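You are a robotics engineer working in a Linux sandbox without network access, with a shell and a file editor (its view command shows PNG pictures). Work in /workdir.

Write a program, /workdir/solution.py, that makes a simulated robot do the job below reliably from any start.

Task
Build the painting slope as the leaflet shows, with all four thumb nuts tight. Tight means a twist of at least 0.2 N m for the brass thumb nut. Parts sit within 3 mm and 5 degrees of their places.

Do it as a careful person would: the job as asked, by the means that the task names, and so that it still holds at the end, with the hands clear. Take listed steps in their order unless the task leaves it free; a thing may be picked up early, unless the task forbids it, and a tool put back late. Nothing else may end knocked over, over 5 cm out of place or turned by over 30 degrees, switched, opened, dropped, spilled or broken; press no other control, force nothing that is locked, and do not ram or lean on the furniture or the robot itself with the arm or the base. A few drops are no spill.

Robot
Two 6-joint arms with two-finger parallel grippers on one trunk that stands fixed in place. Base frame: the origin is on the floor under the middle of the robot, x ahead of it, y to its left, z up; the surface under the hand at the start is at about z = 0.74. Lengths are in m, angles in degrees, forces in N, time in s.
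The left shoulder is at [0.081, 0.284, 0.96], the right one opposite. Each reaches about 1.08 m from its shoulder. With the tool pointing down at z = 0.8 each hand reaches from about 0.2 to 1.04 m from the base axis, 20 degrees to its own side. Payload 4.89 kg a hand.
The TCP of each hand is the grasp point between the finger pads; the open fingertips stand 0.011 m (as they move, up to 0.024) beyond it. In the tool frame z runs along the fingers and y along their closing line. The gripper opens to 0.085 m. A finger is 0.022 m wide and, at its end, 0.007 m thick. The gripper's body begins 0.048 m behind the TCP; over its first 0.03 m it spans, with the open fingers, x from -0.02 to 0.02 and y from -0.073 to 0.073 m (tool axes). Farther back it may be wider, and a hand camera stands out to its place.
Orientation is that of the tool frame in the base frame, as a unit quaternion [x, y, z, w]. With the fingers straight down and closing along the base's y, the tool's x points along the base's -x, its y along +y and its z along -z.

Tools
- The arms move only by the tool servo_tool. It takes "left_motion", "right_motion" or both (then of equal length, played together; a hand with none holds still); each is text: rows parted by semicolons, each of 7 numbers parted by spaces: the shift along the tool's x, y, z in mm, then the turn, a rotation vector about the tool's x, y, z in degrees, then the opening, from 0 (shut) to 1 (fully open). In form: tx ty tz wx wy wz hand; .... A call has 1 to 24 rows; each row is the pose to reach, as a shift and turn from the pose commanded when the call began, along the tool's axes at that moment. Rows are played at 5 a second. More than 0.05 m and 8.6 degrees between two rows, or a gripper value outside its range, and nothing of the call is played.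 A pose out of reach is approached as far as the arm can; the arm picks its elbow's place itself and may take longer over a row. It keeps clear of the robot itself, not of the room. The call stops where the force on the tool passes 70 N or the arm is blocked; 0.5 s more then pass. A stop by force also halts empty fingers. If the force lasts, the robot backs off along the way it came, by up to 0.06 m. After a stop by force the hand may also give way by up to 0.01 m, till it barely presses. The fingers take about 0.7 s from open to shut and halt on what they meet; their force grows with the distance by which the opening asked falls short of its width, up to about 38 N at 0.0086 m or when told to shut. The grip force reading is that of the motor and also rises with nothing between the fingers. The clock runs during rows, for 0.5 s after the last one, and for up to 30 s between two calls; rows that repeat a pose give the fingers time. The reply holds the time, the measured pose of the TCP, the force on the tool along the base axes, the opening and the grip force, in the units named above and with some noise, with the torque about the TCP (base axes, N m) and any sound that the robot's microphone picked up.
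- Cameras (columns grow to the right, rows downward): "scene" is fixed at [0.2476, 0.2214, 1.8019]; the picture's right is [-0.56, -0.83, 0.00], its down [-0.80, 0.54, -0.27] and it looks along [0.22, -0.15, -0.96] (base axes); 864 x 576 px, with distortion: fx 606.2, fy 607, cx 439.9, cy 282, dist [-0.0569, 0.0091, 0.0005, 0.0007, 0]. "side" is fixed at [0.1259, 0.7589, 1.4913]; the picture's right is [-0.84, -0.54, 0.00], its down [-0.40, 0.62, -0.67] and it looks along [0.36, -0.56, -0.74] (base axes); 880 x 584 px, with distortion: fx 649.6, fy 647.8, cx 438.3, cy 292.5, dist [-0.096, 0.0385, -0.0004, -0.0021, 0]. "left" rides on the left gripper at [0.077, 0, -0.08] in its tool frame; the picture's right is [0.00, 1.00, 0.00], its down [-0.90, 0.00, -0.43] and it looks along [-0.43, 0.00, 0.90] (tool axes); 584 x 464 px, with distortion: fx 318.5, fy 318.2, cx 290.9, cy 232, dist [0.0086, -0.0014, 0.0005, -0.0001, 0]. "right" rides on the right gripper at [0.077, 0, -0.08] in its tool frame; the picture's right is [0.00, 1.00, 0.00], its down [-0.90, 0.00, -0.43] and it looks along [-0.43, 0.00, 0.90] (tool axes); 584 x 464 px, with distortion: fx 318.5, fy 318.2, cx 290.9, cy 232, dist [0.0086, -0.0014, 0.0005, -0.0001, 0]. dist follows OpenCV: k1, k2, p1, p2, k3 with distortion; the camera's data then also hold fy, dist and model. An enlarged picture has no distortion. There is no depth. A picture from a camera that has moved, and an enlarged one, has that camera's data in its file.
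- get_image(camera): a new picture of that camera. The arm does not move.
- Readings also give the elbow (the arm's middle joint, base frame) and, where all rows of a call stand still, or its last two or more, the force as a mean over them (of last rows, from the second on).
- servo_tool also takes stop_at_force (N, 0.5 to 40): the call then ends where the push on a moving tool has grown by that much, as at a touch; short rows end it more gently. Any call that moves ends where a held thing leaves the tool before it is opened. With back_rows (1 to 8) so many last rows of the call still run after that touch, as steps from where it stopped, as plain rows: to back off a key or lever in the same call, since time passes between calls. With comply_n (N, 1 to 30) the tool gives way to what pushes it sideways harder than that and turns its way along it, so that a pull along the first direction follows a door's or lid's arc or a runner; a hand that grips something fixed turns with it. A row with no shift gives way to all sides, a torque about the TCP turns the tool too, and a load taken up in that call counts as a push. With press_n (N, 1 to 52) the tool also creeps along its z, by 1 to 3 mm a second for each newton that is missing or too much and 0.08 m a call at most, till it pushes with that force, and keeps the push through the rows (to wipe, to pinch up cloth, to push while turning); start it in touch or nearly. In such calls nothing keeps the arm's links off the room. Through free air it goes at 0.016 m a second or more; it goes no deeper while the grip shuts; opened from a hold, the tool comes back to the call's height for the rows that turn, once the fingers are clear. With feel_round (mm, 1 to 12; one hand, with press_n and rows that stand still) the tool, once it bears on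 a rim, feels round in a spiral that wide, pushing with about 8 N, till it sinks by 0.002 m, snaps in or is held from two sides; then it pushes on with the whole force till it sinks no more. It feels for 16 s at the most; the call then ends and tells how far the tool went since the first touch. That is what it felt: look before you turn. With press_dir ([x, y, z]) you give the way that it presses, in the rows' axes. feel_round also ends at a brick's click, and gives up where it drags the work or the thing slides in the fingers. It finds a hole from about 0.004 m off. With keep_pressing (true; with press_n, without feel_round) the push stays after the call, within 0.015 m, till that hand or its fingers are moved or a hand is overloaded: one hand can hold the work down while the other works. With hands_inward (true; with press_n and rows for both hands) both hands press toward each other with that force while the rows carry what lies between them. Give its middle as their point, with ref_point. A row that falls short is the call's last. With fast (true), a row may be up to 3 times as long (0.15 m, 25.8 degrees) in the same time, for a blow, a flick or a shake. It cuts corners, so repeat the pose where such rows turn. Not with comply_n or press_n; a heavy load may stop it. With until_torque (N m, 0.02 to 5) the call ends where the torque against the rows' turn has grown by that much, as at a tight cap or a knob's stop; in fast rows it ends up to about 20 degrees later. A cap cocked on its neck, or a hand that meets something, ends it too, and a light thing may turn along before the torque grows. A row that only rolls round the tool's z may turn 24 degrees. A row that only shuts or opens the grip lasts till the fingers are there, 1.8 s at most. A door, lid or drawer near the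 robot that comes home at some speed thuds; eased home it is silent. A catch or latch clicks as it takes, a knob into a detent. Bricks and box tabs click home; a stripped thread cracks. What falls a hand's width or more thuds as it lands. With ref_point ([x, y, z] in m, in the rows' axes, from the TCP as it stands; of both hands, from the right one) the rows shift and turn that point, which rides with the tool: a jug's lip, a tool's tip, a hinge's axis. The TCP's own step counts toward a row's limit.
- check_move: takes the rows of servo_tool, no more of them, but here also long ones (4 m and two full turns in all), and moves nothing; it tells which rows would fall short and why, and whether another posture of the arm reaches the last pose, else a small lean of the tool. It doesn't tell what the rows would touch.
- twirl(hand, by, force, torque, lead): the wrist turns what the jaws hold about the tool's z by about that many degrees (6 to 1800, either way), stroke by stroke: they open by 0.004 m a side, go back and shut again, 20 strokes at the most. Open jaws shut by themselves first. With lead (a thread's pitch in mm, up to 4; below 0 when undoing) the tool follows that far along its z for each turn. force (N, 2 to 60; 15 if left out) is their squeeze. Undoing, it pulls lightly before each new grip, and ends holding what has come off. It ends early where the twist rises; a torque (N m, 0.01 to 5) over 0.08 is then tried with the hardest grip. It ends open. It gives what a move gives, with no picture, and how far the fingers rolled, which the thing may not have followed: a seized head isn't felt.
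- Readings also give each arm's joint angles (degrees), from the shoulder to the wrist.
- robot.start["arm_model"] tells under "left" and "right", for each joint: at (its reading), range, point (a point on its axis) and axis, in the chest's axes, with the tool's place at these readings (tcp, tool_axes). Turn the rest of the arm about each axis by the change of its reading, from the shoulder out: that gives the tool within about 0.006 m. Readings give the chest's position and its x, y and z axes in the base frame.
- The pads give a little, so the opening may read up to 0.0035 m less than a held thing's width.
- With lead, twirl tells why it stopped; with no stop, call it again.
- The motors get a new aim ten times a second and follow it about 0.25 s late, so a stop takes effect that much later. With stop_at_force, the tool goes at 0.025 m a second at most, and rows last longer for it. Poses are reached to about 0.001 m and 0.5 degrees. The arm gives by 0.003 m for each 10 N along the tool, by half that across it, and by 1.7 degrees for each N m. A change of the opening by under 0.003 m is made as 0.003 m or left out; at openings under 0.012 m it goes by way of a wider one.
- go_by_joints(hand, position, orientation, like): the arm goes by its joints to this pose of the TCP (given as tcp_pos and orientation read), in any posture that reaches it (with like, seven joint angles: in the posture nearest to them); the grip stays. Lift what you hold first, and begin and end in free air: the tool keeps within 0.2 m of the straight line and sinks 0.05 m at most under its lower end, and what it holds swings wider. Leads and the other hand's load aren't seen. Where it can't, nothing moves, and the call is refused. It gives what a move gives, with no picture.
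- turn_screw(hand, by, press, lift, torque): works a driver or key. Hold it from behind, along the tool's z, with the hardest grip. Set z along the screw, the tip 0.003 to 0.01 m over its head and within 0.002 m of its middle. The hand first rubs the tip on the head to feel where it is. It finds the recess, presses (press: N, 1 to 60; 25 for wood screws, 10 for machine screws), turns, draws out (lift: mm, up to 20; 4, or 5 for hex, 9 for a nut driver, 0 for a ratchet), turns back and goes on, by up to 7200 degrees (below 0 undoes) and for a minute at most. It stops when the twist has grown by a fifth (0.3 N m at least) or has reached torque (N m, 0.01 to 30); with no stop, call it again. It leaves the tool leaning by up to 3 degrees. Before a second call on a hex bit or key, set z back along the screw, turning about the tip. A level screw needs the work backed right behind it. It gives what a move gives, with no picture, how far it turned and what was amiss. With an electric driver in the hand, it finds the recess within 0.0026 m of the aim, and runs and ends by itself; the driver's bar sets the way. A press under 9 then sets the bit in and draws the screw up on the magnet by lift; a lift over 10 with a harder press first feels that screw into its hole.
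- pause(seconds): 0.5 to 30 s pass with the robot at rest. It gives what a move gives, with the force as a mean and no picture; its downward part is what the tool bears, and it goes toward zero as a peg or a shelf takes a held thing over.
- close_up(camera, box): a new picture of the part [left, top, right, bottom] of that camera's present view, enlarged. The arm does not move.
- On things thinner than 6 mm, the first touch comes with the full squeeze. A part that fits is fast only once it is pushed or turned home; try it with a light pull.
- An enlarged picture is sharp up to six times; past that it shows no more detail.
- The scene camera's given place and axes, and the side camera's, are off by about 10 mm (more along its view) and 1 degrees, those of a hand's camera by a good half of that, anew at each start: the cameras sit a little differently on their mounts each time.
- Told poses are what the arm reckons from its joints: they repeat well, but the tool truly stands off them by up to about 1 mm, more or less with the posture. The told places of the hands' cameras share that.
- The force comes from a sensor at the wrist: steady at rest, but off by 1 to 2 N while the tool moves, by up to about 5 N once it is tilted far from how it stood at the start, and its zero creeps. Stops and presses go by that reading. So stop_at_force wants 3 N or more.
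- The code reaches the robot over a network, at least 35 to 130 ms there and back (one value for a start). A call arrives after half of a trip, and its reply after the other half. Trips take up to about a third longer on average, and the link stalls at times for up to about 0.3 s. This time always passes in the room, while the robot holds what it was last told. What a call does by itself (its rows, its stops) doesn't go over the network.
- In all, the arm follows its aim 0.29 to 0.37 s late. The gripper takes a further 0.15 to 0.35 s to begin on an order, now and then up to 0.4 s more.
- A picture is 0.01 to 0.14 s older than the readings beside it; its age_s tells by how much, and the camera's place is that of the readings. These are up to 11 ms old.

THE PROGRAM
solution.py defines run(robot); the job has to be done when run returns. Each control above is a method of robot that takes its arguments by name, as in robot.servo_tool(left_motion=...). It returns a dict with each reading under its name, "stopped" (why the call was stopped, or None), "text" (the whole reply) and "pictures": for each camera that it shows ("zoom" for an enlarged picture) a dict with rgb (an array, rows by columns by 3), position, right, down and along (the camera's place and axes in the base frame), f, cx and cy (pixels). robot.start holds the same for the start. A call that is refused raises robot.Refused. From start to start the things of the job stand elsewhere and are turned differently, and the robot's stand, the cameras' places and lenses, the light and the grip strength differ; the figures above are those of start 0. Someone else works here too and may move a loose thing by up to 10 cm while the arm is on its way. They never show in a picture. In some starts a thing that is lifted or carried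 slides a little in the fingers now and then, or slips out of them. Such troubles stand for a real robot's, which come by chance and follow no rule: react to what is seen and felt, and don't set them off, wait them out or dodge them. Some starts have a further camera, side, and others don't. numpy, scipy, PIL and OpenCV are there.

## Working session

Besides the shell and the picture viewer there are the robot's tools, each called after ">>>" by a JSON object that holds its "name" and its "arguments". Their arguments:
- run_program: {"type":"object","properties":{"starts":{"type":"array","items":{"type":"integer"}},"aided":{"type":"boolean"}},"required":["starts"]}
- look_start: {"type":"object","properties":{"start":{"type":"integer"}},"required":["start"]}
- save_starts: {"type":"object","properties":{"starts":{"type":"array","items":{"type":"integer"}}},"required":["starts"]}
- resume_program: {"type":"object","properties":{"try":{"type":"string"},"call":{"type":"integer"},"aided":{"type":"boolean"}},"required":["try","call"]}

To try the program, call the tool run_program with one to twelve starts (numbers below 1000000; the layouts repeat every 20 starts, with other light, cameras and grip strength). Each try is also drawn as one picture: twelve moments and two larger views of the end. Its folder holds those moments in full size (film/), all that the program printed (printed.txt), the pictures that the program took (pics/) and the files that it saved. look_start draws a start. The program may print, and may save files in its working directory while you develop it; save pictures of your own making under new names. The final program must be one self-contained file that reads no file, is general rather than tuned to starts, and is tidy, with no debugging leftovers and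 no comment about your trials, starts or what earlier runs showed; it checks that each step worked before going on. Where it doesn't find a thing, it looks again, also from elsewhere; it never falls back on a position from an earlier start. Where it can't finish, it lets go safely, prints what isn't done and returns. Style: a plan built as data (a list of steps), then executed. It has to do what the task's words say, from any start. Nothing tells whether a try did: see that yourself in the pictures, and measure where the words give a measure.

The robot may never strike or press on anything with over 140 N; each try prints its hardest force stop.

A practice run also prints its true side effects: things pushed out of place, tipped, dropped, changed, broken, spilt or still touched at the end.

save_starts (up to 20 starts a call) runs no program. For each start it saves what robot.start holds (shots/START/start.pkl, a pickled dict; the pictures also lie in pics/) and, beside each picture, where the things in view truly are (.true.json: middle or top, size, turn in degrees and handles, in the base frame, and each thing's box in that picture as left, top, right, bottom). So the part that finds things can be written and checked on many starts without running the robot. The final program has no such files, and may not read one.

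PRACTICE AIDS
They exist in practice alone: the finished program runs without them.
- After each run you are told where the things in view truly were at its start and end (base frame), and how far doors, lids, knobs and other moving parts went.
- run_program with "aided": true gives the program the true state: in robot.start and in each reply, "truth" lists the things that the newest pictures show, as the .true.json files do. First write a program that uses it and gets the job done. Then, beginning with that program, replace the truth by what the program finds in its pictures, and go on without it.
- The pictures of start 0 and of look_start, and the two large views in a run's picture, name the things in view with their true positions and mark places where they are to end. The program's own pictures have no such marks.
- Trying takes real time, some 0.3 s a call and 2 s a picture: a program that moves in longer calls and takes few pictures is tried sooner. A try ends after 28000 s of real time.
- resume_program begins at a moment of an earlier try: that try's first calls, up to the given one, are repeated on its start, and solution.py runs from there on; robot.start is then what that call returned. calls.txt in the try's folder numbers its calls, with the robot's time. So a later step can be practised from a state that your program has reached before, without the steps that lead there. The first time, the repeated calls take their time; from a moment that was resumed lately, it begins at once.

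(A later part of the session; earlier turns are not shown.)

```bash
cd /workdir; cat src/d_find.py
```

```text
from c_hand import *  # build: drop


# ---------------------------------------------------------------- finding things

TABLE = 740.0
GRID_CORNER, GRID_STEP, GRID_SIZE = np.array([250, -600, TABLE]), np.array([2.5, 2.5, 4]), (320, 520, 32)
MATERIALS = ("beech", "walnut", "brass", "table", "paper")


def ramp(values, zero, one):
    return np.clip((values - zero) / (one - zero), 0, 1)


def materials(rgb):
    """How much each pixel looks like each of MATERIALS; colours are taken against the grey ones."""
    red, green, blue = np.moveaxis(np.log(rgb + 8), -1, 0)
    tones = np.dstack([red - green, green - blue, green]) - (-0.05, -0.05, 4.85)
    grey = (abs(tones) < (0.12, 0.15, 0.4)).all(axis=-1)
    red, yellow, light = np.moveaxis(tones - (np.median(tones[grey], axis=0) if grey.any() else 0), -1, 0)
    hue = red / np.sqrt(np.maximum(yellow, 0.02))
    golden = ramp(yellow, 0.13, 0.2) * ramp(red, -0.04, 0.01)
    return np.dstack([golden * ramp(hue, 0.6, 0.52) * ramp(light, -0.8, -0.45),
                      ramp(red, 0.05, 0.11) * ramp(hue, 0.5, 0.56),
                      golden * ramp(hue, 0.38, 0.31),
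                      ramp(red - yellow, -0.1, -0.2) * ramp(red, 0, -0.05),
                      ramp(light, 0.05, 0.2) * ramp(red + yellow, 0.02, 0.08) * ramp(yellow, 0.2, 0.14)])


def known_edges(view, things):
    """Where the top view shows edges of these things."""
    mask, eye = np.zeros(2 * np.array(GRID_SIZE[:2]), np.uint8), view.pose[:3, 3]
    for thing in things:
        points, tangents, _ = thing.shape.edges_from(apply(inv(thing.pose), eye))
        seen = view.sees(apply(thing.pose, points), things)
        rays = apply(thing.pose, points[seen, None] + tangents[seen, None] * [[-3], [3]]) - eye
        ends = (eye + rays * (TABLE - eye[2]) / rays[..., 2:] - GRID_CORNER) * 2 / GRID_STEP
        cv2.polylines(mask, ends[..., 1::-1].round().astype(np.int32), False, 1, 3)
    return mask


def top_view(view, known):
    """The picture laid on the table's plane at twice the grid's fineness: weight, new edges, materials."""
    cells = np.moveaxis(np.mgrid[:2 * GRID_SIZE[0], :2 * GRID_SIZE[1], :1][..., 0], 0, -1)
    points = GRID_CORNER + cells * GRID_STEP / 2
    pixels = view.project(points.reshape(-1, 3)).reshape(*points.shape[:2], 2).astype(np.float32)
    seen = view.sees(points[::4, ::4].reshape(-1, 3), []).reshape(points[::4, ::4].shape[:2])
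    seen = cv2.erode(np.kron(seen, np.ones((4, 4), np.float32)), np.ones((9, 9)))
    stuff = cv2.remap(materials(view.smooth).astype(np.float32), pixels, None, cv2.INTER_LINEAR)
    tones = np.dstack([np.log(view.colours(pixels) + 20), 0.3 * stuff[..., MATERIALS.index("table")]])
    slope = (np.gradient(tones, axis=0) + 1j * np.gradient(tones, axis=1)) ** 2
    edge = -slope.sum(axis=-1) / (abs(slope).sum(axis=-1) + 0.06 ** 2) * (1 - known_edges(view, known))
    layers = np.dstack([np.ones_like(seen), edge.real, edge.imag, stuff]).astype(np.float32)
    return cv2.GaussianBlur(layers * seen[..., None], (0, 0), 1.0)


class Pattern:
    """What shows from above of a shape that rests in one way: level edges, and points inside it."""

    def __init__(self, shape, material, roll=0, highest=105, steepest=40):
        self.shape, self.material = shape, MATERIALS.index(material)
        self.highest, self.steepest = TABLE + highest, steepest
        turned = spin(X, roll) @ shift(*-shape.middle)
        self.rest = shift(z=-apply(turned, shape.corners)[:, 2].min()) @ turned
        eye = apply(inv(self.rest), (0, 0, 5000))
        points, tangents, _ = shape.edges_from(eye)
        shown = ~shape.hides(eye, points, grow=-0.02)
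        points, tangents = apply(self.rest, points), tangents @ self.rest[:3, :3].T
        shown &= (abs(tangents[:, 2]) < 0.5) & (points[:, 2] < 110)
        shown[shown] = [points[i, 2] > points[shown][near, 2].max() - 1 for i, near in zip(
            np.flatnonzero(shown), cKDTree(points[shown, :2]).query_ball_point(points[shown, :2], 1))]
        some = np.random.default_rng(0).permutation(np.flatnonzero(shown))[:80]
        self.points, self.directions = points[some], (unit(tangents[some, :2]) @ (1, 1j)) ** 2
        inner = apply(self.rest, shape.inner)
        self.inner = inner[inner[:, 2] < 110][:40]


class Survey:
    """Overview pictures, stacked into a grid: at its true height a thing shows alike in all of them."""

    def __init__(self, views, known=(), seed=0):
        self.views, self.random = views, np.random.default_rng(seed)
        self.edges = np.zeros(GRID_SIZE, np.complex64)
        self.stuff = np.zeros((*GRID_SIZE, len(MATERIALS)), np.uint8)
        tops = [top_view(view, known) for view in views]
        for level in range(GRID_SIZE[2]):
            total = 0
            for view, top in zip(views, tops):
                x, y, z = (view.pose[:3, 3] - GRID_CORNER) / GRID_STEP
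                scale = z / (z - level)
                warp = 2 * np.array([[scale, 0, y * (1 - scale)], [0, scale, x * (1 - scale)]])
                total = total + cv2.warpAffine(top, warp, GRID_SIZE[1::-1],
                                               flags=cv2.INTER_LINEAR | cv2.WARP_INVERSE_MAP)
            mean = total / np.maximum(total[..., :1], 1)
            self.edges[:, :, level] = mean[..., 1] + 1j * mean[..., 2]
            self.stuff[1:-1, 1:-1, level] = 255 * np.clip(mean[1:-1, 1:-1, 3:], 0, 1)

    @staticmethod
    def moved(points, places):
        """The x, y and z of the points at each place; a place is x, y, z, heading and rise."""
        x, y, z, turn, rise = places.T[..., None].astype(np.float32)
        along, across, up = np.moveaxis(points, -1, 0).astype(np.float32)
        raised = (along + 1j * up) * np.exp(1j * np.radians(rise))
        flat = (raised.real + 1j * across) * np.exp(1j * np.radians(turn))
        return x + flat.real, y + flat.imag, z + raised.imag

    def cells(self, points, places):
        return tuple(np.clip(((values - corner) / step + 0.5).astype(np.int16), 0, size - 1) for values, corner, step, size
                     in zip(self.moved(points, places), GRID_CORNER.tolist(), GRID_STEP.tolist(), GRID_SIZE))

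    def filled(self, points, material, places):
        return self.stuff[..., material][self.cells(points, places)].mean(axis=1) / 255

    def score(self, pattern, places):
        expected = pattern.directions * np.exp(2j * np.radians(places[:, 3:4]))
        edges = (self.edges[self.cells(pattern.points, places)] * expected.conj()).real.mean(axis=1)
        usual = 1 - 0.15 * ramp(places[:, 2], TABLE + 10, TABLE + 20) - 0.1 * ramp(abs(places[:, 4]), 0, 4)
        return self.filled(pattern.inner, pattern.material, places) * (edges + 0.1) * usual

    def draws(self, pattern, count=150000):
        """Random places at which an edge of the pattern lies on an edge in the grid."""
        random = self.random
        strengths = np.maximum(abs(self.edges) - 0.15, 1e-6) ** 2 * (self.stuff[..., pattern.material] / 255 + 0.01)
        cells = np.unravel_index(random.choice(strengths.size, count, p=(strengths / strengths.sum()).ravel()), GRID_SIZE)
        which = random.integers(len(pattern.points), size=count)
        places = np.zeros((count, 5))
        places[:, 3] = np.angle(self.edges[cells] / pattern.directions[which], True) / 2 + random.choice((0, 180), count)
        places[::2, 4] = random.uniform(-pattern.steepest, pattern.steepest, count // 2)
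        places[:, :3] = GRID_CORNER + np.transpose(cells) * GRID_STEP - np.hstack(self.moved(pattern.points[which, None], places))
        lowest = places[:, 2] - abs(np.sin(np.radians(places[:, 4]))) * abs(pattern.points[:, 0]).max()
        places = places[(lowest > TABLE - 6) & (places[:, 2] < pattern.highest + 3)]
        return places[self.filled(random.choice(pattern.inner, (len(places), 6)), pattern.material, places) > 0.3]

    def search(self, pattern, count):
        """The places where the pattern fits best, by random draws that then climb."""
        random, places = self.random, self.draws(pattern)
        size = abs(pattern.points[:, :2]).max()
        for keep, rounds, step in ((400, 2, 6), (150, 4, 5), (60, 8, 4), (2 * count, 12, 3)):
            places = self.best(pattern, places, keep, 60 / step)
            for _ in range(rounds):
                moves = random.normal(size=(len(places), 20, 5)) * (size / 15, 1, 1, np.degrees(1 / size), 0.4)
                moves *= step * random.choice((0, 0, 0.3, 1), moves.shape)
                flat = (moves[..., :2] @ (1, 1j)) * np.exp(1j * np.radians(places[:, 3:4]))
                moves[..., 0], moves[..., 1], moves[:, 0] = flat.real, flat.imag, 0
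                tries = places[:, None] + moves
                tries[..., 2] = np.clip(tries[..., 2], TABLE - 3, pattern.highest)
                scores = self.score(pattern, tries.reshape(-1, 5)).reshape(len(places), 20)
                places = tries[np.arange(len(places)), scores.argmax(axis=1)]
        return self.best(pattern, places, count, 14)

    def best(self, pattern, places, count, apart_by):
        places = places[np.argsort(-self.score(pattern, places))][:20 * count]
        tree, taken, kept = cKDTree(places[:, :2]), np.zeros(len(places), bool), []
        for index, place in enumerate(places):
            if not taken[index] and len(kept) < count:
                kept.append(index)
                taken[tree.query_ball_point(place[:2], apart_by)] = True
        return places[kept]

    def carve(self, thing):
        """Takes a thing that has been found out of the grid."""
        cells = (thing.surface - GRID_CORNER) / GRID_STEP
        low, high = np.clip([cells.min(axis=0) - 2, cells.max(axis=0) + 3], 0, GRID_SIZE).astype(int)
        cells = np.mgrid[low[0]:high[0], low[1]:high[1], low[2]:high[2]].reshape(3, -1)
        inside = thing.clearance(GRID_CORNER + cells.T * GRID_STEP) < 2
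        self.stuff[tuple(cells[:, inside])] = 0

    def favour(self, mat):
        """Lets the floor and the neighbouring table count for less than the mat's surroundings."""
        cells = np.moveaxis(np.mgrid[:GRID_SIZE[0], :GRID_SIZE[1], :1], 0, -1)[:, :, 0]
        local = apply(inv(mat.pose), GRID_CORNER + cells * GRID_STEP)
        self.stuff[(local[..., 0] < -220) | (local[..., 1] < -540)] //= 2

    def clutter(self):
        """Points on low wooden things that have not been carved out, such as the parts' holders."""
        wood = self.stuff[:, :, 4, :2].max(axis=-1) > 215
        return GRID_CORNER + np.c_[np.argwhere(wood), np.full(wood.sum(), 4)] * GRID_STEP

    def sightings(self, patterns, count):
        """Rough things, the likeliest first; what is carved out meanwhile no longer counts."""
        found = [(pattern, place[None]) for pattern in patterns for place in self.search(pattern, count)]
        while found:
            scores = [self.score(*sighting)[0] for sighting in found]
            pattern, ((*position, turn, rise),) = found.pop(np.argmax(scores))
            if max(scores) > 0.08:
                yield Thing(pattern.shape, shift(*position) @ spin(Z, turn) @ spin(Y, -rise) @ pattern.rest)


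LEAFLET_PATTERN = Pattern(LEAFLET, "paper", highest=3, steepest=0)
MAT_PATTERN = Pattern(MAT, "table", highest=3, steepest=0)
MAT_PATTERN.inner = MAT_PATTERN.points * (1.08, 1.04, 0)      # it is known by the bare table round it
BASE_PATTERN = Pattern(BASE, "beech", highest=12, steepest=0)
FAMILIES = {                     # parts that look alike from afar, and the ways that they rest
    (CHEEK,): [Pattern(CHEEK, "beech", roll, highest=70) for roll in (0, 90, -90)],
    (SLAT,): [Pattern(SLAT, "beech", roll) for roll in (0, 90)],
    (TIE, RAIL, LEDGE): [Pattern(RAIL, "walnut"), Pattern(LEDGE, "walnut"),
                         *(Pattern(TIE, "walnut", roll) for roll in (0, 90))],
    (NUT,): [Pattern(NUT, "brass", roll, steepest=0) for roll in (0, 90)],
}
SURE, LIKELY = 0.7, 0.45         # merits of a fit


def family_of(shape):
    return next(family for family in FAMILIES if shape in family)


def postures(rough, shape, fine):
    """Turns in which a part may lie that was seen roughly; fine adds more that lean on something."""
    if shape is CHEEK:
        return [rough.pose, rough.pose @ spin(Z, 180)]
    if shape is NUT:
        leaning = [(turn, lean) for turn in range(0, 360, 60) for lean in (90, 35, 145)[:1 + 2 * fine]]
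        leaning += [(turn, 90) for turn in range(30, 360, 60)] * fine
        return [spin(Z, turn) @ spin(X, lean) for turn, lean in [(0, 0), (0, 180)] + leaning]
    along = rough.pose[:3, 0]
    level = frame(along, np.cross(along, np.cross(Z, along)))
    leans = (0, 15, -15, 30, -30, 45) if fine else (0, 25, -25)
    return [level @ spin(X, roll + lean) for lean in leans for roll in range(0, 360 if shape is TIE else 180, 90)]


def ground(mat, points, margin=0.0):
    """The height of the mat or the bare table under the points."""
    local = apply(inv(mat.pose), points)
    return np.where((abs(local[..., :2]) < MAT.corners.max(axis=0)[:2] + margin).all(axis=-1), TABLE + 9, TABLE)


def appraise(guess, views, blockers, mat):
    """The thing as the pictures show it, with a merit up to 1: less if it floats or lies inside another."""
    spread = {NUT: (2, 2, 2, 10, 10, 1), CHEEK: (3, 2, 3, 2, 1.5, 1)}.get(guess.shape, (2.5, 2, 2, 5, 1.5, 1))
    found = fit(guess.shape, guess.pose, views, spread, blockers)
    thing = Thing(guess.shape, found.pose)
    afloat = min(abs((thing.surface[:, 2] - ground(mat, thing.surface, -2)).min()), 12,
                 *(max(distance(thing, other), 0) for other in blockers))
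    inside = sum((other.clearance(apply(thing.pose, thing.shape.inner)) < 0).mean() for other in blockers)
    merit = found.score * (0.8 + 0.2 * found.marks) - 0.015 * max(afloat - 2, 0) - 3 * max(inside - 0.04, 0)
    if DEBUG: note('   ', guess.shape.name, angle(found.pose[:3, 2], Z), found.score, found.marks, found.count, afloat, inside, merit)  # build: drop
    return thing, merit


def recognise(rough, shapes, views, blockers, mat, fine=False):
    """Which of the shapes lies about where the rough thing does, and how; with its merit."""
    guesses = [rough] * (rough.shape in shapes)
    for turns in itertools.zip_longest(*(postures(rough, shape, fine) for shape in shapes)):
        for guess in (Thing(shape, turn) for shape, turn in zip(shapes, turns) if turn is not None):
            lift = rough.surface[:, 2].max() - guess.surface[:, 2].max()
            guesses.append(Thing(guess.shape, shift(*(rough.middle - guess.middle)[:2], lift) @ guess.pose))
    results = []
    for guess in guesses:
        results.append(appraise(guess, views, blockers, mat))
        if guess.shape is not NUT and results[-1][1] > 0.85:
            break
    return max(results, key=lambda result: result[1])


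def best_views(thing, views, blockers, count=3):
    """The views that show the most of the thing."""
    def worth(view):
        return view.sees(thing.surface[::3], blockers).mean() / norm(view.pose[:3, 3] - thing.middle)
    return sorted(views, key=worth)[-count:]


def find_parts(survey, wanted, blockers, mat):
    """The likeliest thing for each shape in wanted, as far as the survey shows any."""
    parts = []
    for family, patterns in FAMILIES.items():
        shapes = [shape for shape in wanted if shape in family]
        found = []
        for rough in itertools.islice(survey.sightings(patterns, len(shapes) + 8), len(shapes) + 6 if shapes else 0):
            others = [*blockers, *parts, *(thing for thing, _ in found)]
            thing, merit = recognise(rough, list(dict.fromkeys(shapes)), best_views(rough, survey.views, others), others, mat)
            if DEBUG: note('  cand', thing.shape.name, rough.middle, thing.middle, angle(thing.pose[:3, 2], Z), merit)  # build: drop
            if merit > LIKELY:
                survey.carve(thing)
                found.append((thing, merit))
            if sum(merit > SURE for _, merit in found) == len(shapes):
                break
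        parts += [thing for thing, _ in sorted(found, key=lambda result: -result[1])[:len(shapes)]]
    return parts


def fit_mount(base, views):
    """Corrects how the views' camera sits on its hand, together with the base that they show."""
    camera, tries = views[0].camera, []
    level = shift(*base.pose[:2, 3], TABLE + 27) @ spin(Z, heading(base.pose[:3, 0]))
    for start in np.r_[np.zeros((1, 3)), 6 * np.eye(3), -6 * np.eye(3)]:
        camera.mount = shift(*start)
        found = fit(BASE, level, views, (5, 5, 2, 0.7, 0.7, 1), mount_spread=(4, 4, 6, 0.5, 0.5, 0.5))
        found = fit(BASE, found.pose, views, (2, 2, 2, 0.5, 0.5, 0.5), mount_spread=(2, 2, 2, 0.3, 0.3, 0.3))
        tries.append((found, camera.mount))
        if found.score > 0.9:
            break
    found, camera.mount = max(tries, key=lambda result: result[0].score)
    return found


def find_fixture(survey, pattern, spread, blockers=()):
    """The base, the mat or the leaflet, its x axis away from the robot; with the fit's score."""
    found = []
    for rough in itertools.islice(survey.sightings([pattern], 8), 3):
        result = fit(rough.shape, rough.pose, survey.views, spread, blockers)
        found.append((result.score, Thing(rough.shape, result.pose)))
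    score, thing = max(found, key=lambda pair: pair[0], default=(0, None))
    if thing and thing.pose[0, 0] < 0:
        thing.pose = thing.pose @ shift(*thing.shape.middle) @ spin(Z, 180) @ shift(*-thing.shape.middle)
    return thing, score
DEBUG = 0  # build: drop
np.set_printoptions(precision=2, suppress=True, linewidth=170)  # build: drop
def note(*a): print(*(round(float(x), 2) if isinstance(x, (float, np.floating)) else x for x in a))  # build: drop
```

```bash
cd /workdir; cat src/e_plan.py
```

```text
from d_find import *  # build: drop


# ---------------------------------------------------------------- the plan

@dataclass(eq=False)
class Step:
    name: str
    shape: Shape
    seat: np.ndarray         # where the part ends, in the base's frame
    entry: float             # how far above its seat it first meets its counterpart,
    guided: float            # how far above it is surely led by that,
    lowest: float = -1.0     # and how far down the fingers take it


ACROSS = spin(Z, 90)
RAIL_TOPS = {-STUD_X: LOW_SEAT + 24, STUD_X: cheek_height(STUD_X) + 12}

PLAN = [
    *(Step(f"cheek {n}", CHEEK, shift(y=y), TENON_LENGTH, 8.5) for n, y in enumerate((SPAN, -SPAN), 1)),
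    Step("tie bar", TIE, shift(NOTCH_X, 0, NOTCH_FLOOR) @ ACROSS, 30, 9),
    *(Step(f"slat {n}", SLAT, shift(x, 0, cheek_height(x)) @ spin(Y, -SLOPE) @ shift(z=4.5) @ ACROSS,
           PEG_LENGTH, 5.7, -1 if n == 1 else 4.3) for n, x in enumerate(PEG_XS[::-1], 1)),
    Step("thin rail", RAIL, shift(STUD_X, 0, RAIL_TOPS[STUD_X] - 6) @ ACROSS, 24.5, 21),
    Step("thick ledge", LEDGE, shift(-STUD_X, 0, RAIL_TOPS[-STUD_X] - 12) @ ACROSS, 36.5, 33),
    *(Step(f"thumb nut {n}", NUT, shift(x, y, RAIL_TOPS[x] + 9), 12.5, 9.5, 5)
      for n, (x, y) in enumerate(itertools.product((-STUD_X, STUD_X), (-SPAN, SPAN)), 1)),
]
NUT_TORQUES = (0.27, 0.27, 0.27, 0.24, 0.22, 0.22)       # N m, asked for in turn: a weak grip gives less


def assembly(steps):
    shape = base_shape()
    for step in steps:
        shape.add(step.shape, step.seat)
    return shape


def covers(upper, lower):
    """Whether the part of one step keeps that of an earlier step from coming off."""
    return (PLAN.index(upper) > PLAN.index(lower)
            and distance(Thing(upper.shape, upper.seat), Thing(lower.shape, shift(z=8) @ lower.seat)) < -0.5)


# ---------------------------------------------------------------- ways to hold a part

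@dataclass
class Hold:
    tool: np.ndarray         # in the part's frame
    width: float             # of the part between the fingers
    cost: float
    final: bool = False      # whether the part can be set in from it


GRIPS = {                        # from above: width, height of the fingertips, places along the part
    CHEEK: (14, 9, (20, 0, 40)), TIE: (10, -4, (-28, -10, -45, 10, 30)), NUT: (26, -4, (0,)),
    SLAT: (20, 0.5, (-10, -35, 15, 40)), RAIL: (24, 0.5, (-10, -35, 15, 40)), LEDGE: (24, 0, (-10, -35, 15, 40)),
}
REGRASP_COST = 600


def final_holds(shape):
    width, tips, places = GRIPS[shape]
    for (rank, place), flip in itertools.product(enumerate(places), (0, 180) if shape is CHEEK else (0,)):
        yield Hold(shift(place, 0, tips + fingertip(width)) @ spin(Z, flip) @ DOWN, width, 100 * rank, True)


def side_holds(shape):
    """Holds across a long part from all round it, for one that lies on its side or leans."""
    places = PEG_XS[:4] - 2 if shape is CHEEK else (0, 25, -25, 50, -50, 72, -72, 106, -106)
    best_place = 0 if shape in (SLAT, RAIL) else 50       # the others need room for a second hand
    for place, face, slant in itertools.product(places, range(0, 360, 90), (0, 10, -10, 20, -20)):
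        roll = spin(X, face + slant)
        section = apply(inv(roll), shape.surface[abs(shape.surface[:, 0] - place) < 11])
        (_, left, low), (_, right, high) = section.min(axis=0), section.max(axis=0)
        if right - left < 60:
            for rank, depth in enumerate(np.minimum(high - low, 16) * np.array([0.85, 0.7, 0.55])):
                tool = roll @ shift(place, (left + right) / 2, high - depth + fingertip(right - left))
                for flip in (0, 180):
                    yield Hold(tool @ spin(Z, flip) @ DOWN, right - left,
                               REGRASP_COST + 2 * abs(abs(place) - best_place) + 15 * abs(slant) + 60 * rank)


def leaning_holds():
    """Holds across a nut's wheel at a slant to its axis, for one that is not upright."""
    for lean, aside, depth in itertools.product(range(-165, 180, 15), (0, 5, -5), (4, 1.5)):
        yield Hold(spin(Y, lean) @ shift(aside, 0, fingertip(26) - depth) @ DOWN, 26,
                   REGRASP_COST + 8 * abs(lean) + 8 * abs(aside) - 20 * depth)


@functools.cache
def holds(shape):
    spare = [Hold(turn @ hold.tool, hold.width, hold.cost) for hold in leaning_holds()
             for turn in symmetries(NUT)] if shape is NUT else list(side_holds(shape))
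    return [Hold(turn @ hold.tool, hold.width, hold.cost, True)
            for hold in final_holds(shape) for turn in symmetries(shape)] + spare


def squared(shape, held, gap):
    """The pose in the tool frame to which the flat fingers have turned a part; None if the gap fits none."""
    def section(part):
        points = apply(part, shape.surface)
        return points[abs(points[:, 0]) < 11 + 10 * (shape is NUT)]

    normals = [unit(np.cross(held[:3, 2], np.cross(Y, held[:3, 2]))) if shape is NUT else held[:3, 1], held[:3, 2]]
    if len(section(held)):
        pivot = section(held).mean(axis=0)
        for normal in sorted(normals, key=lambda normal: -abs(normal[1])):
            turn = pose(Rotation.align_vectors([Y], [normal * np.copysign(1, normal[1])])[0].as_matrix())
            part = shift(*pivot) @ turn @ shift(*-pivot) @ held
            sides = section(part)[:, 1]
            if -4.5 < gap - np.ptp(sides) < 2.5:
                return shift(y=-(sides.min() + sides.max()) / 2) @ part


def tilt(tool):
    return angle(tool[:3, 2], -Z)


def gripper(tool, gap):
    return Thing(hand_shape(round(gap)), tool)


def misfit(step, pose_in_base):
    """The twist from the step's seat to a part, leaving out turns that change nothing."""
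    if step.shape is NUT:
        local = inv(step.seat) @ pose_in_base
        return np.r_[local[:3, 3], angle(local[:3, 2], Z), 0, 0]
    return min((to_twist(inv(step.seat) @ pose_in_base @ turn) for turn in symmetries(step.shape)),
               key=lambda twist: norm(twist[3:]))


# ---------------------------------------------------------------- the table

class Scene:
    """What is known of the things on the table. The work is the base with all that is built on it."""

    def __init__(self):
        self.work = self.mat = self.leaflet = None
        self.done, self.loose = [], []
        self.clutter = np.zeros((0, 3))

    def things(self, but=None):
        return [thing for thing in (self.work, self.leaflet, *self.loose) if thing and thing is not but]

    def set_done(self, steps):
        self.done, self.work.shape = steps, assembly(steps)

    def to_do(self):
        return [step for step in PLAN if step not in self.done]

    def seat(self, step):
        return self.work.pose @ step.seat

    def seat_of(self, thing):
        return next((step for step in self.to_do() if self.at_seat(step, thing)), None)

    def misfit(self, step, part_pose):
        return misfit(step, inv(self.work.pose) @ part_pose)

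    def height(self, movers):
        """How far the lowest of the movers is above the mat or the table."""
        points = np.concatenate([mover.surface for mover in movers])
        return (points[:, 2] - (ground(self.mat, points, 1) if self.mat else TABLE)).min()

    def clear(self, movers, margin, but=None, more=()):
        return all(distance(mover, thing) > margin for thing in (*self.things(but), *more) for mover in movers)

    def cluttered(self, mover, margin):
        near = self.clutter[norm(self.clutter - mover.pose[:3, 3], axis=1) < 140]
        return len(near) > 0 and (mover.clearance(near) < margin).sum() > 2

    def in_the_way(self, thing, step):
        """Whether a loose thing lies where the step's part and the fingers have to pass."""
        part = [self.seat(step) @ shift(z=rise) for rise in range(0, 90, 8)]
        hold = next(final_holds(step.shape))
        movers = [Thing(step.shape, place) for place in part] + [gripper(part[1] @ hold.tool, hold.width + 8)]
        return any(distance(mover, thing) < 1.5 for mover in movers)

    def aloft(self, thing):
        return thing.surface[:, 2].max() > TABLE + 27 and distance(thing, self.work) < 3

    def buried(self, thing):
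        """Whether another loose thing lies on this one."""
        lifted, lowered = (Thing(thing.shape, shift(z=rise) @ thing.pose) for rise in (5, -5))
        return any(distance(lifted, other) < min(distance(lowered, other) - 3, 0)
                   for other in self.loose if other is not thing)

    def at_seat(self, step, thing):
        """Whether the thing is the step's part and has begun to go in."""
        off = self.misfit(step, thing.pose) if thing.shape is step.shape else np.full(6, 99)
        return norm(off[:2]) < 3 and off[2] < step.entry + 2 and norm(off[3:]) < 13

    def is_home(self, step, thing):
        off = self.misfit(step, thing.pose)
        highest = off[2] + (-2 if step.shape is NUT else SPAN * np.radians(abs(off[4])))
        return norm(off[:2]) < 2 and highest < 1.8 and norm(off[3:]) < (7 if step.shape is NUT else 4)

    def fit_seated(self, step, views):
        """Fits the step's part at its seat, where it was last seen, and at heights where it may be stuck."""
        others = [thing for thing in self.things() if not self.at_seat(step, thing)]
        guesses = [thing.pose for thing in self.loose if self.at_seat(step, thing)]
        best = Fit(self.seat(step))
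        for guess in [best.pose, *guesses, *(best.pose @ shift(z=rise) for rise in np.arange(4, step.entry + 3, 4))]:
            found = fit(step.shape, guess, views, (0.7, 0.7, 2, 1.5, 1.5, 0.5), others)
            best = found if found.score > best.score + 0.05 else best
            if best.score > 0.8:
                break
        return best

    def find_fixtures(self, survey):
        """Finds the work, the mat and the leaflet; returns whether the work is there."""
        self.leaflet = find_fixture(survey, LEAFLET_PATTERN, (10, 15, 1, 0.1, 0.1, 2))[0] or self.leaflet
        self.mat = find_fixture(survey, MAT_PATTERN, (2, 2, 2, 0.1, 0.1, 0.3))[0] or self.mat
        base, score = find_fixture(survey, BASE_PATTERN, (3, 3, 4, 1, 1, 1))
        if not self.done:
            self.work = Thing(BASE, base.pose) if score > 0.3 else None
            return bool(self.work and self.mat)
        guesses = [self.work.pose] + ([base.pose, base.pose @ spin(Z, 180)] if base else [])
        found = max((fit(self.work.shape, guess, survey.views, (3, 3, 2, 0.5, 0.5, 1)) for guess in guesses),
                    key=lambda result: result.score)
        note("work found", found.score, to_twist(inv(self.work.pose) @ found.pose))  # build: drop
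        if found.score > 0.4:
            self.work.pose = found.pose
        return found.score > 0.4

    def stays(self, step, views):
        """Whether a part that was set in is still home, as far as it can be seen."""
        blockers = [Thing(assembly(other for other in self.done if other is not step), self.work.pose), *self.loose]
        part = Thing(step.shape, self.seat(step))
        found = fit(step.shape, part.pose, best_views(part, views, blockers, 4), (0.5, 0.5, 0.5, 0.5, 0.3, 0.3), blockers)
        note("  stays", step.name, found.score, found.count)  # build: drop
        return found.score > 0.55 or found.count < 60

    def find_loose(self, views, seed):
        """Finds the parts that are not built in: at their seats, where they were, or anywhere."""
        self.loose = [thing for thing in self.loose if not self.seat_of(thing)]
        for step in PLAN[:max(map(PLAN.index, self.done), default=-1) + 2]:
            if step not in self.done:
                found = self.fit_seated(step, best_views(Thing(step.shape, self.seat(step)), views, self.things(), 4))
                self.loose[:0] = [Thing(step.shape, found.pose)] * bool(found.score > 0.65)
        wanted = [step.shape for step in self.to_do()]
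        for thing in list(self.loose):
            others = self.things(thing)
            found, merit = appraise(thing, best_views(thing, views, others), others, self.mat)
            if thing.shape in wanted and (self.seat_of(thing) or merit > SURE and not thing.doubted):
                wanted.remove(thing.shape)
                thing.pose = found.pose
            else:
                self.loose.remove(thing)
        survey = Survey(views, [self.mat, *self.things()], seed)
        survey.favour(self.mat)
        for thing in self.things():
            survey.carve(thing)
        self.loose += find_parts(survey, wanted, self.things(), self.mat)
        self.clutter = survey.clutter()
        for thing in self.loose: note("  loose", thing.shape.name, thing.middle, angle(thing.pose[:3, 2], Z), heading(thing.pose[:3, 0]))  # build: drop

    def take_stock(self, views, seed):
        """Finds the loose parts, and takes back the steps whose parts have come off."""
        self.find_loose(views, seed)
        seen = [step for step in self.done if self.stays(step, views)]
        staying = [step for step in self.done if step in seen or any(covers(other, step) for other in seen)]
        if staying != self.done:
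            self.set_done(staying)
            self.find_loose(views, seed)
```

```bash
cd /workdir; sed -n 1,330p src/f_build.py
```

```text
from e_plan import *  # build: drop


# ---------------------------------------------------------------- building

@dataclass
class Grasp:
    cost: float
    hand: Hand
    hold: Hold
    opening: float = 0.0


HIGH = 110                       # above the mat, a height at which nothing can be in the way
ROUND_VIEWS = (                  # of the work: the point looked at, distance, yaw and lean
    ((0, 0), 290, -80, -15), ((0, 0), 270, -80, 15), ((-40, -110), 300, 0, 10), ((0, 0), 270, 0, 15),
    ((-30, 0), 290, 0, -10), ((-40, 110), 300, 0, 10), ((0, 0), 270, 80, 15), ((0, 0), 290, 80, -15))
SLIDES = sorted(itertools.product(range(0, 30, 5), (0, 8, -8, 18, -18, 30, -30, 45, -45)),   # down and round
                key=lambda slide: slide[0] + abs(slide[1]))
NUDGES = ((0, 0), (1.2, 0), (-1.2, 0), (0, 1), (0, -1))     # along and across a part that did not go in


class Builder:
    def __init__(self, robot):
        self.robot = robot
        self.hands = [Hand(robot, side) for side in ("right", "left")]
        self.working = self.hands[0]
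        self.scene = Scene()
        self.surveys = 0
        self.calibrated = False
        self.tried = []           # tool poses at which parts have been taken, so as to vary them

    # ------------------------------------------------------------ getting about

    def movers(self, hand, tool):
        load = [Thing(hand.load.shape, tool @ hand.load.pose)] if hand.load else []
        return [gripper(tool, hand.gap if hand.load else hand.opening * FULL_GAP), *load]

    def passable(self, hand, tool, more=()):
        movers = self.movers(hand, tool)
        return (hand.reaches(tool, -15) and self.scene.height(movers) > (45 if hand.load else HIGH)
                and self.scene.clear(movers, 15, more=more))

    def route(self, hand, target, more):
        """Up, across and down, no higher than it takes to clear everything."""
        for height in np.arange(min(hand.aim[2, 3], target[2, 3]), 1250, 15):
            start, end = (shift(z=max(height - tool[2, 3], 0)) @ tool for tool in (hand.aim, target))
            middle = (start[:3, 3] + end[:3, 3]) / 2
            for turning_place in (None, start[:3, 3], end[:3, 3], (500, *middle[1:]), (500, 0, middle[2])):
                route = [start, end]
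                if turning_place is not None:
                    route[1:1] = [pose(tool[:3, :3], turning_place) for tool in (start, end)]
                if all(self.passable(hand, tool, more) for a, b in zip(route, route[1:])
                       for tool in (a, *between(a, b, 25, 10))):
                    return route
        raise Setback(f"the {hand.side} arm has no free way")

    def travel(self, hand, target, more=()):
        """Goes to the target; with a load, or low over the table, the hand stops at a touch."""
        route = self.route(hand, target, more)
        if hand.load:
            hand.feel(*route, target)
        elif self.scene.height(self.movers(hand, target)) < HIGH or more:
            hand.fly(*route)
            hand.feel(target)
        else:
            hand.fly(*route, target)

    def park(self, hand):
        home = tool_at((350, 700 * hand.sign, 1050))
        if apart(hand.aim, home)[0] > 20:
            self.travel(hand, home)

    def use(self, hand):
        self.working = hand
        self.park(self.other(hand))

    def other(self, hand):
        return next(other for other in self.hands if other is not hand)

    # ------------------------------------------------------------ looking

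    def look_over(self, hand):
        """Pictures of the hand's half of the table, each time from somewhat other places."""
        self.use(hand)
        hand.opening = 1.0
        aside, views = (50, 10, 90)[self.surveys % 3], []
        for x, y in ((480, 330), (690, 330), (660, 60), (480, 60)):
            self.travel(hand, tool_at((x, y * hand.sign + aside, 1100), 0, 15))
            views.append(hand.look())
        return views

    def look_round(self, hand):
        """Pictures of the work from all sides."""
        self.use(hand)
        views = []
        for (x, y), away, yaw, lean in ROUND_VIEWS:
            tools = (tool_viewing(self.scene.work.pose[:3, 3] + (x - nearer, y + nearer * hand.sign / 2, 0),
                                  away + higher, yaw, lean) for nearer in (0, 40, 80) for higher in (0, 40))
            tool = next((tool for tool in tools if hand.reaches(tool) and self.passable(hand, tool)), None)
            if tool is not None:
                self.travel(hand, tool)
                views.append(hand.look())
        return views

    def survey(self):
        """Finds out anew where everything is; the first time also how the cameras sit on the hands."""
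        self.surveys += 1
        hands = self.hands[::1 if self.surveys % 2 else -1]
        overviews = {hand: self.look_over(hand) for hand in hands}
        views = sum(overviews.values(), [])
        if not self.scene.find_fixtures(Survey(views, seed=self.surveys)):
            raise Setback("the base is not in sight")
        round_views = self.look_round(hands[1])
        if not self.calibrated:
            self.calibrate(overviews[hands[1]] + round_views)
            round_views = self.look_round(hands[0])
            self.calibrate(overviews[hands[0]] + round_views)
            self.scene.find_fixtures(Survey(views, seed=self.surveys))
            self.calibrated = True
        work = self.scene.work
        work.pose = fit(work.shape, work.pose, round_views, (1.5, 1.5, 1.5, 0.5, 0.5, 0.5)).pose
        self.scene.take_stock(views + round_views, self.surveys)

    def calibrate(self, views):
        found = fit_mount(self.scene.work, views)
        note("calibrated", len(views), found.score, to_twist(views[0].camera.mount), to_twist(found.pose))  # build: drop
        if found.score < 0.8:
            raise Setback("the pictures of the base do not agree")
        self.scene.work.pose = found.pose

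    def look_closely(self, hand, thing):
        """Two pictures of a thing, from its left and its right."""
        self.use(hand)
        hand.opening = 1.0
        along = 0 if thing.shape is NUT else (heading(thing.pose[:3, 0]) + 90) % 180 - 90
        above = np.r_[thing.middle[:2], thing.surface[:, 2].max() + 15 - 40 * (thing.shape is CHEEK)]
        above[2] = max(above[2], TABLE + 30)
        turns = sorted((0, 180), key=lambda turn: abs((along + turn - yaw_of(hand.aim) + 180) % 360 - 180)
                       + 2 * abs((along + turn + 180) % 360 - 180))
        for turn, back, sides in itertools.product((*turns, 90, -90), (30, 80, -20), ((-70, 70), (-120, 10), (-10, 120))):
            tools = [tool_at(above, along + turn) @ shift(back, side, -130) for side in sides]
            if all(hand.reaches(tool) and self.passable(hand, tool) for tool in tools):
                views = []
                for tool in sorted(tools, key=lambda tool: apart(hand.aim, tool)[0]):
                    self.travel(hand, tool)
                    views.append(hand.look())
                return views
        thing.doubted += 1
        raise Setback(f"the {hand.side} camera cannot get near the {thing.shape.name}")

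    def inspect(self, hand, thing):
        """Makes sure which part a loose thing is and how it lies; returns the pictures."""
        views = self.look_closely(hand, thing)
        shapes = [shape for shape in family_of(thing.shape) if any(step.shape is shape for step in self.scene.to_do())]
        found, merit = recognise(thing, shapes, views, self.scene.things(thing), self.scene.mat, fine=True)
        note("inspected", hand.side, found.shape.name, merit, found.middle, found.middle - thing.middle, angle(found.pose[:3, 2], Z))  # build: drop
        if merit < 0.55:
            thing.doubted += 1
            raise Setback(f"the {thing.shape.name} is not where it was seen")
        thing.shape, thing.pose = found.shape, found.pose
        return views

    # ------------------------------------------------------------ taking a part

    def effort(self, hand, tool):
        return (abs(yaw_of(tool)) + 0.3 * norm(tool[:2, 3] - hand.shoulder[:2]) + 2 * tilt(tool)
                + 100 * max(hand.mishaps - 1, 0))

    def best_seat(self, hand, step, held):
        """The effort and the turn with which the hand can set in a part that it holds so; else None."""
        options = []
        for turn in symmetries(step.shape):
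            tool = self.scene.seat(step) @ turn @ inv(held)
            swings = (-45, 0, 45) if step.shape is NUT else (0,)
            if tilt(tool) < 35 and all(hand.reaches(shift(z=rise) @ tool @ spin(Z, swing), 5)
                                       for rise in (0, 80) for swing in swings):
                options.append((self.effort(hand, tool @ spin(Z, swings[-1])), turn))
        return min(options, key=lambda option: option[0], default=None)

    def best_grasp(self, thing, step):
        """The easiest way to take the thing without touching anything else, or None."""
        grasps, endings = [], {}
        for hold in holds(thing.shape):
            tool = thing.pose @ hold.tool
            if tilt(tool) > 50 or thing.shape is NUT and abs(tool[2, 1]) > 0.35:
                continue
            for hand in self.hands:
                if hand.reaches(tool, 5) and hand.reaches(shift(z=60) @ tool, 5):
                    key = hand, hold.cost, hold.tool[0, 0] > 0 and thing.shape is CHEEK
                    if hold.final and thing.shape is step.shape and key not in endings:
                        endings[key] = self.best_seat(hand, step, inv(hold.tool))
                    ending = endings.get(key) if hold.final else None
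                    repeats = sum(np.all(np.less(apart(tool, earlier), 8)) for earlier in self.tried)
                    grasps.append(Grasp(hold.cost + self.effort(hand, tool) + 250 * repeats
                                        + (ending[0] if ending else 400), hand, hold))
        best = None
        for grasp in sorted(grasps, key=lambda grasp: grasp.cost):
            if best and best.cost < grasp.cost:
                break
            tool, width = thing.pose @ grasp.hold.tool, grasp.hold.width
            for spare, margin, penalty in ((12, 3, 0), (6, 1, 150)):
                movers = [gripper(tool, width)] + [gripper(tool @ shift(z=-back), width + spare) for back in (0, 15, 35)]
                if self.scene.height(movers) > margin / 4 and self.scene.clear(movers, margin, thing):
                    cost = grasp.cost + penalty + 300 * self.scene.cluttered(movers[1], margin)
                    if not best or cost < best.cost:
                        best = Grasp(cost, grasp.hand, grasp.hold, width + spare)
        return best

    def choose(self, step):
        """The loose thing to take next and a grasp, if there is one: first what is in the way or on top."""
        scene, options = self.scene, []
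        for thing in scene.loose:
            in_the_way = scene.in_the_way(thing, step)
            may_do = thing.shape is step.shape or thing.shape in family_of(step.shape) and not thing.doubted
            if (in_the_way or may_do) and not (thing.shape is NUT and scene.seat_of(thing)):
                grasp = self.best_grasp(thing, step)
                options.append(((not in_the_way, thing.shape is not step.shape, thing.doubted, not grasp,
                                 scene.buried(thing), not scene.aloft(thing), grasp and grasp.cost), thing, grasp))
        if not options:
            raise Setback(f"no {step.shape.name} is in sight")
        return min(options, key=lambda option: option[0])[1:]

    def push_free(self, thing, step):
        """Slides a part that is hemmed in along its length, till the fingers have room round it."""
        scene, first, others = self.scene, thing.pose, self.scene.things(thing)
        rooms = [min(distance(thing, other), 2) - 1 for other in others]
        for length, turn, flip, hand in itertools.product(
                (35, 70, 105), range(0, 360, 30 if thing.shape is NUT else 180), (0, 180), self.hands):
            yaw = heading(first[:3, 0]) + turn
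            way, points = spin(Z, yaw)[:3, 0], thing.surface
            rear = points[points @ way < (points @ way).min() + 6]
            start = tool_at(np.r_[rear.mean(axis=0)[:2], rear[:, 2].max() - 5 + fingertip(0)] - 21 * way, yaw + flip)
            end = shift(*(length + 7) * way) @ start
            if (abs(yaw_of(start)) <= 90 and hand.reaches(start, 5) and hand.reaches(end, 5)
                    and scene.clear([gripper(tool, 0) for tool in (start, *between(start, end, 15, 9))], 1, thing)
                    and all(distance(Thing(thing.shape, shift(*part * way) @ first), other) > room
                            for part in range(length, 0, -10) for other, room in zip(others, rooms))):
                thing.pose = shift(*length * way) @ first
                if self.best_grasp(thing, step):
                    self.use(hand)
                    hand.opening = 0.0
                    self.travel(hand, start)
                    hand.go(end, stop_at_force=5)
                    hand.fly(shift(*-4 * way) @ hand.aim, shift(*-4 * way + 60 * Z) @ hand.aim)
                    return
                thing.pose = first
        thing.doubted += 1
        raise Setback(f"the fingers have no room round the {thing.shape.name}")

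    def take(self, grasp, thing, views, more=()):
        """Closes the fingers on the thing after a last look from just above it."""
        hand, hold = grasp.hand, grasp.hold
        hand.opening = grasp.opening / FULL_GAP
        self.travel(hand, thing.pose @ hold.tool @ shift(z=-35 - 25 * bool(more)), more)
        view, blockers = hand.look(), [*self.scene.things(thing), *more]
        spread = (1, 1, 1, 4, 4, 1) if thing.shape is NUT else (1, 1, 1, 1, 0.5, 0.5) if views else (2, 2, 2, 2, 1, 1)
        found = fit(thing.shape, thing.pose, [*views, view], spread, blockers)
        last = fit(thing.shape, found.pose, [view], (0.5, 0.5, 0.5, 0.5, 0.3, 0.3), blockers)
        note("again", found.score, last.score, to_twist(inv(thing.pose) @ found.pose))  # build: drop
        if last.score < 0.45:
            raise Setback(f"the {thing.shape.name} is no longer where it was seen")
        thing.pose, target = found.pose, found.pose @ hold.tool
        self.tried.append(target)
        hand.feel(target @ shift(z=-22))
        if hand.go(target, stop_at_force=5):
            if apart(hand.pose, target)[0] > 3:
                raise Setback(f"the fingers met something beside the {thing.shape.name}")
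            hand.fly(hand.aim @ shift(z=-1.5))
        hand.grip(0)
        held = squared(thing.shape, inv(hand.pose) @ thing.pose, hand.gap)
        note("gap", hand.gap, hold.width, hand.force)  # build: drop
        if held is None:
            raise Setback(f"the fingers missed the {thing.shape.name}")
        hand.load = Thing(thing.shape, held)

    def pick_up(self, grasp, thing, views):
        """Takes the thing and lifts it a little; puts it back if it sticks or slides in the fingers."""
        hand = grasp.hand
        self.take(grasp, thing, views)
        self.scene.loose.remove(thing)
        gripped, held, step = hand.aim, hand.load.pose, self.scene.seat_of(thing)
        way = -gripped[:3, 2] if tilt(gripped) < 20 else Z
        path = self.way_off(hand, step) if step else [shift(*25 * way) @ gripped]
        if (hand.go(*path, stop_at_force=4.5) or not self.measure_load(hand, hand.look())
                or apart(held, hand.load.pose)[0] > 8):
            if hand.gap > 4:
                hand.go(gripped, stop_at_force=6)
            self.release(hand)
            raise Setback(f"the {thing.shape.name} did not come up")

    def way_off(self, hand, step):
        """Tool poses that take the load off the step's seat: its lower end first, so that it does not jam."""
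        part, up = hand.pose @ hand.load.pose, self.scene.seat(step)[:3, 2]
        along = part[:3, 0] * np.copysign(1, part[:3, 0] @ up)
        higher_end = part[:3, 3] + SPAN * along
        level = (shift(*higher_end) @ spin(unit(np.cross(up, along)), 90 - angle(along, up))
                 @ shift(*-higher_end) @ hand.aim)
        rise = step.entry + 5 - (higher_end - self.scene.seat(step)[:3, 3]) @ up
        return [level, shift(*max(rise, 0) * up) @ level]

    def measure_load(self, hand, view):
        """Finds how the part sits in the fingers now, for it may have slid or swung; returns whether it could."""
        load, fall = hand.load, -hand.pose[2, :3] * (1, 0, 1)
        if hand.gap < 4:
            return False
        spread = (2, 2, 2, 4, 4, 0.5) if load.shape is NUT else (3, 1.5, 2, 1.5, 3, 1)
        best = Fit(hand.pose @ load.pose)
        for slide, swing in SLIDES:
            guess = hand.pose @ shift(*slide * fall + 20 * Z) @ spin(Y, swing) @ shift(z=-20) @ load.pose
            found = fit(load.shape, guess, [view], spread, [self.scene.work])
            best = found if found.score > best.score + 0.03 and found.count > 25 else best
            if best.score > 0.72:
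                break
        note("held", best.score, best.marks, to_twist(inv(hand.pose @ load.pose) @ best.pose), hand.gap, best.count)  # build: drop
        if best.score > 0.6:
            load.pose = inv(hand.pose) @ best.pose
        return best.score > 0.6

    def check_load(self, hand):
        """Measures the load, which has to be there; returns the picture."""
        view = hand.look()
        if not self.measure_load(hand, view):
            raise Setback(f"the {hand.load.shape.name} has slipped")
        return view

    def release(self, hand, back=30):
        hand.grip(hand.gap + 8)
        hand.load = None
        hand.go(hand.aim @ shift(z=-back), stop_at_force=6)
```

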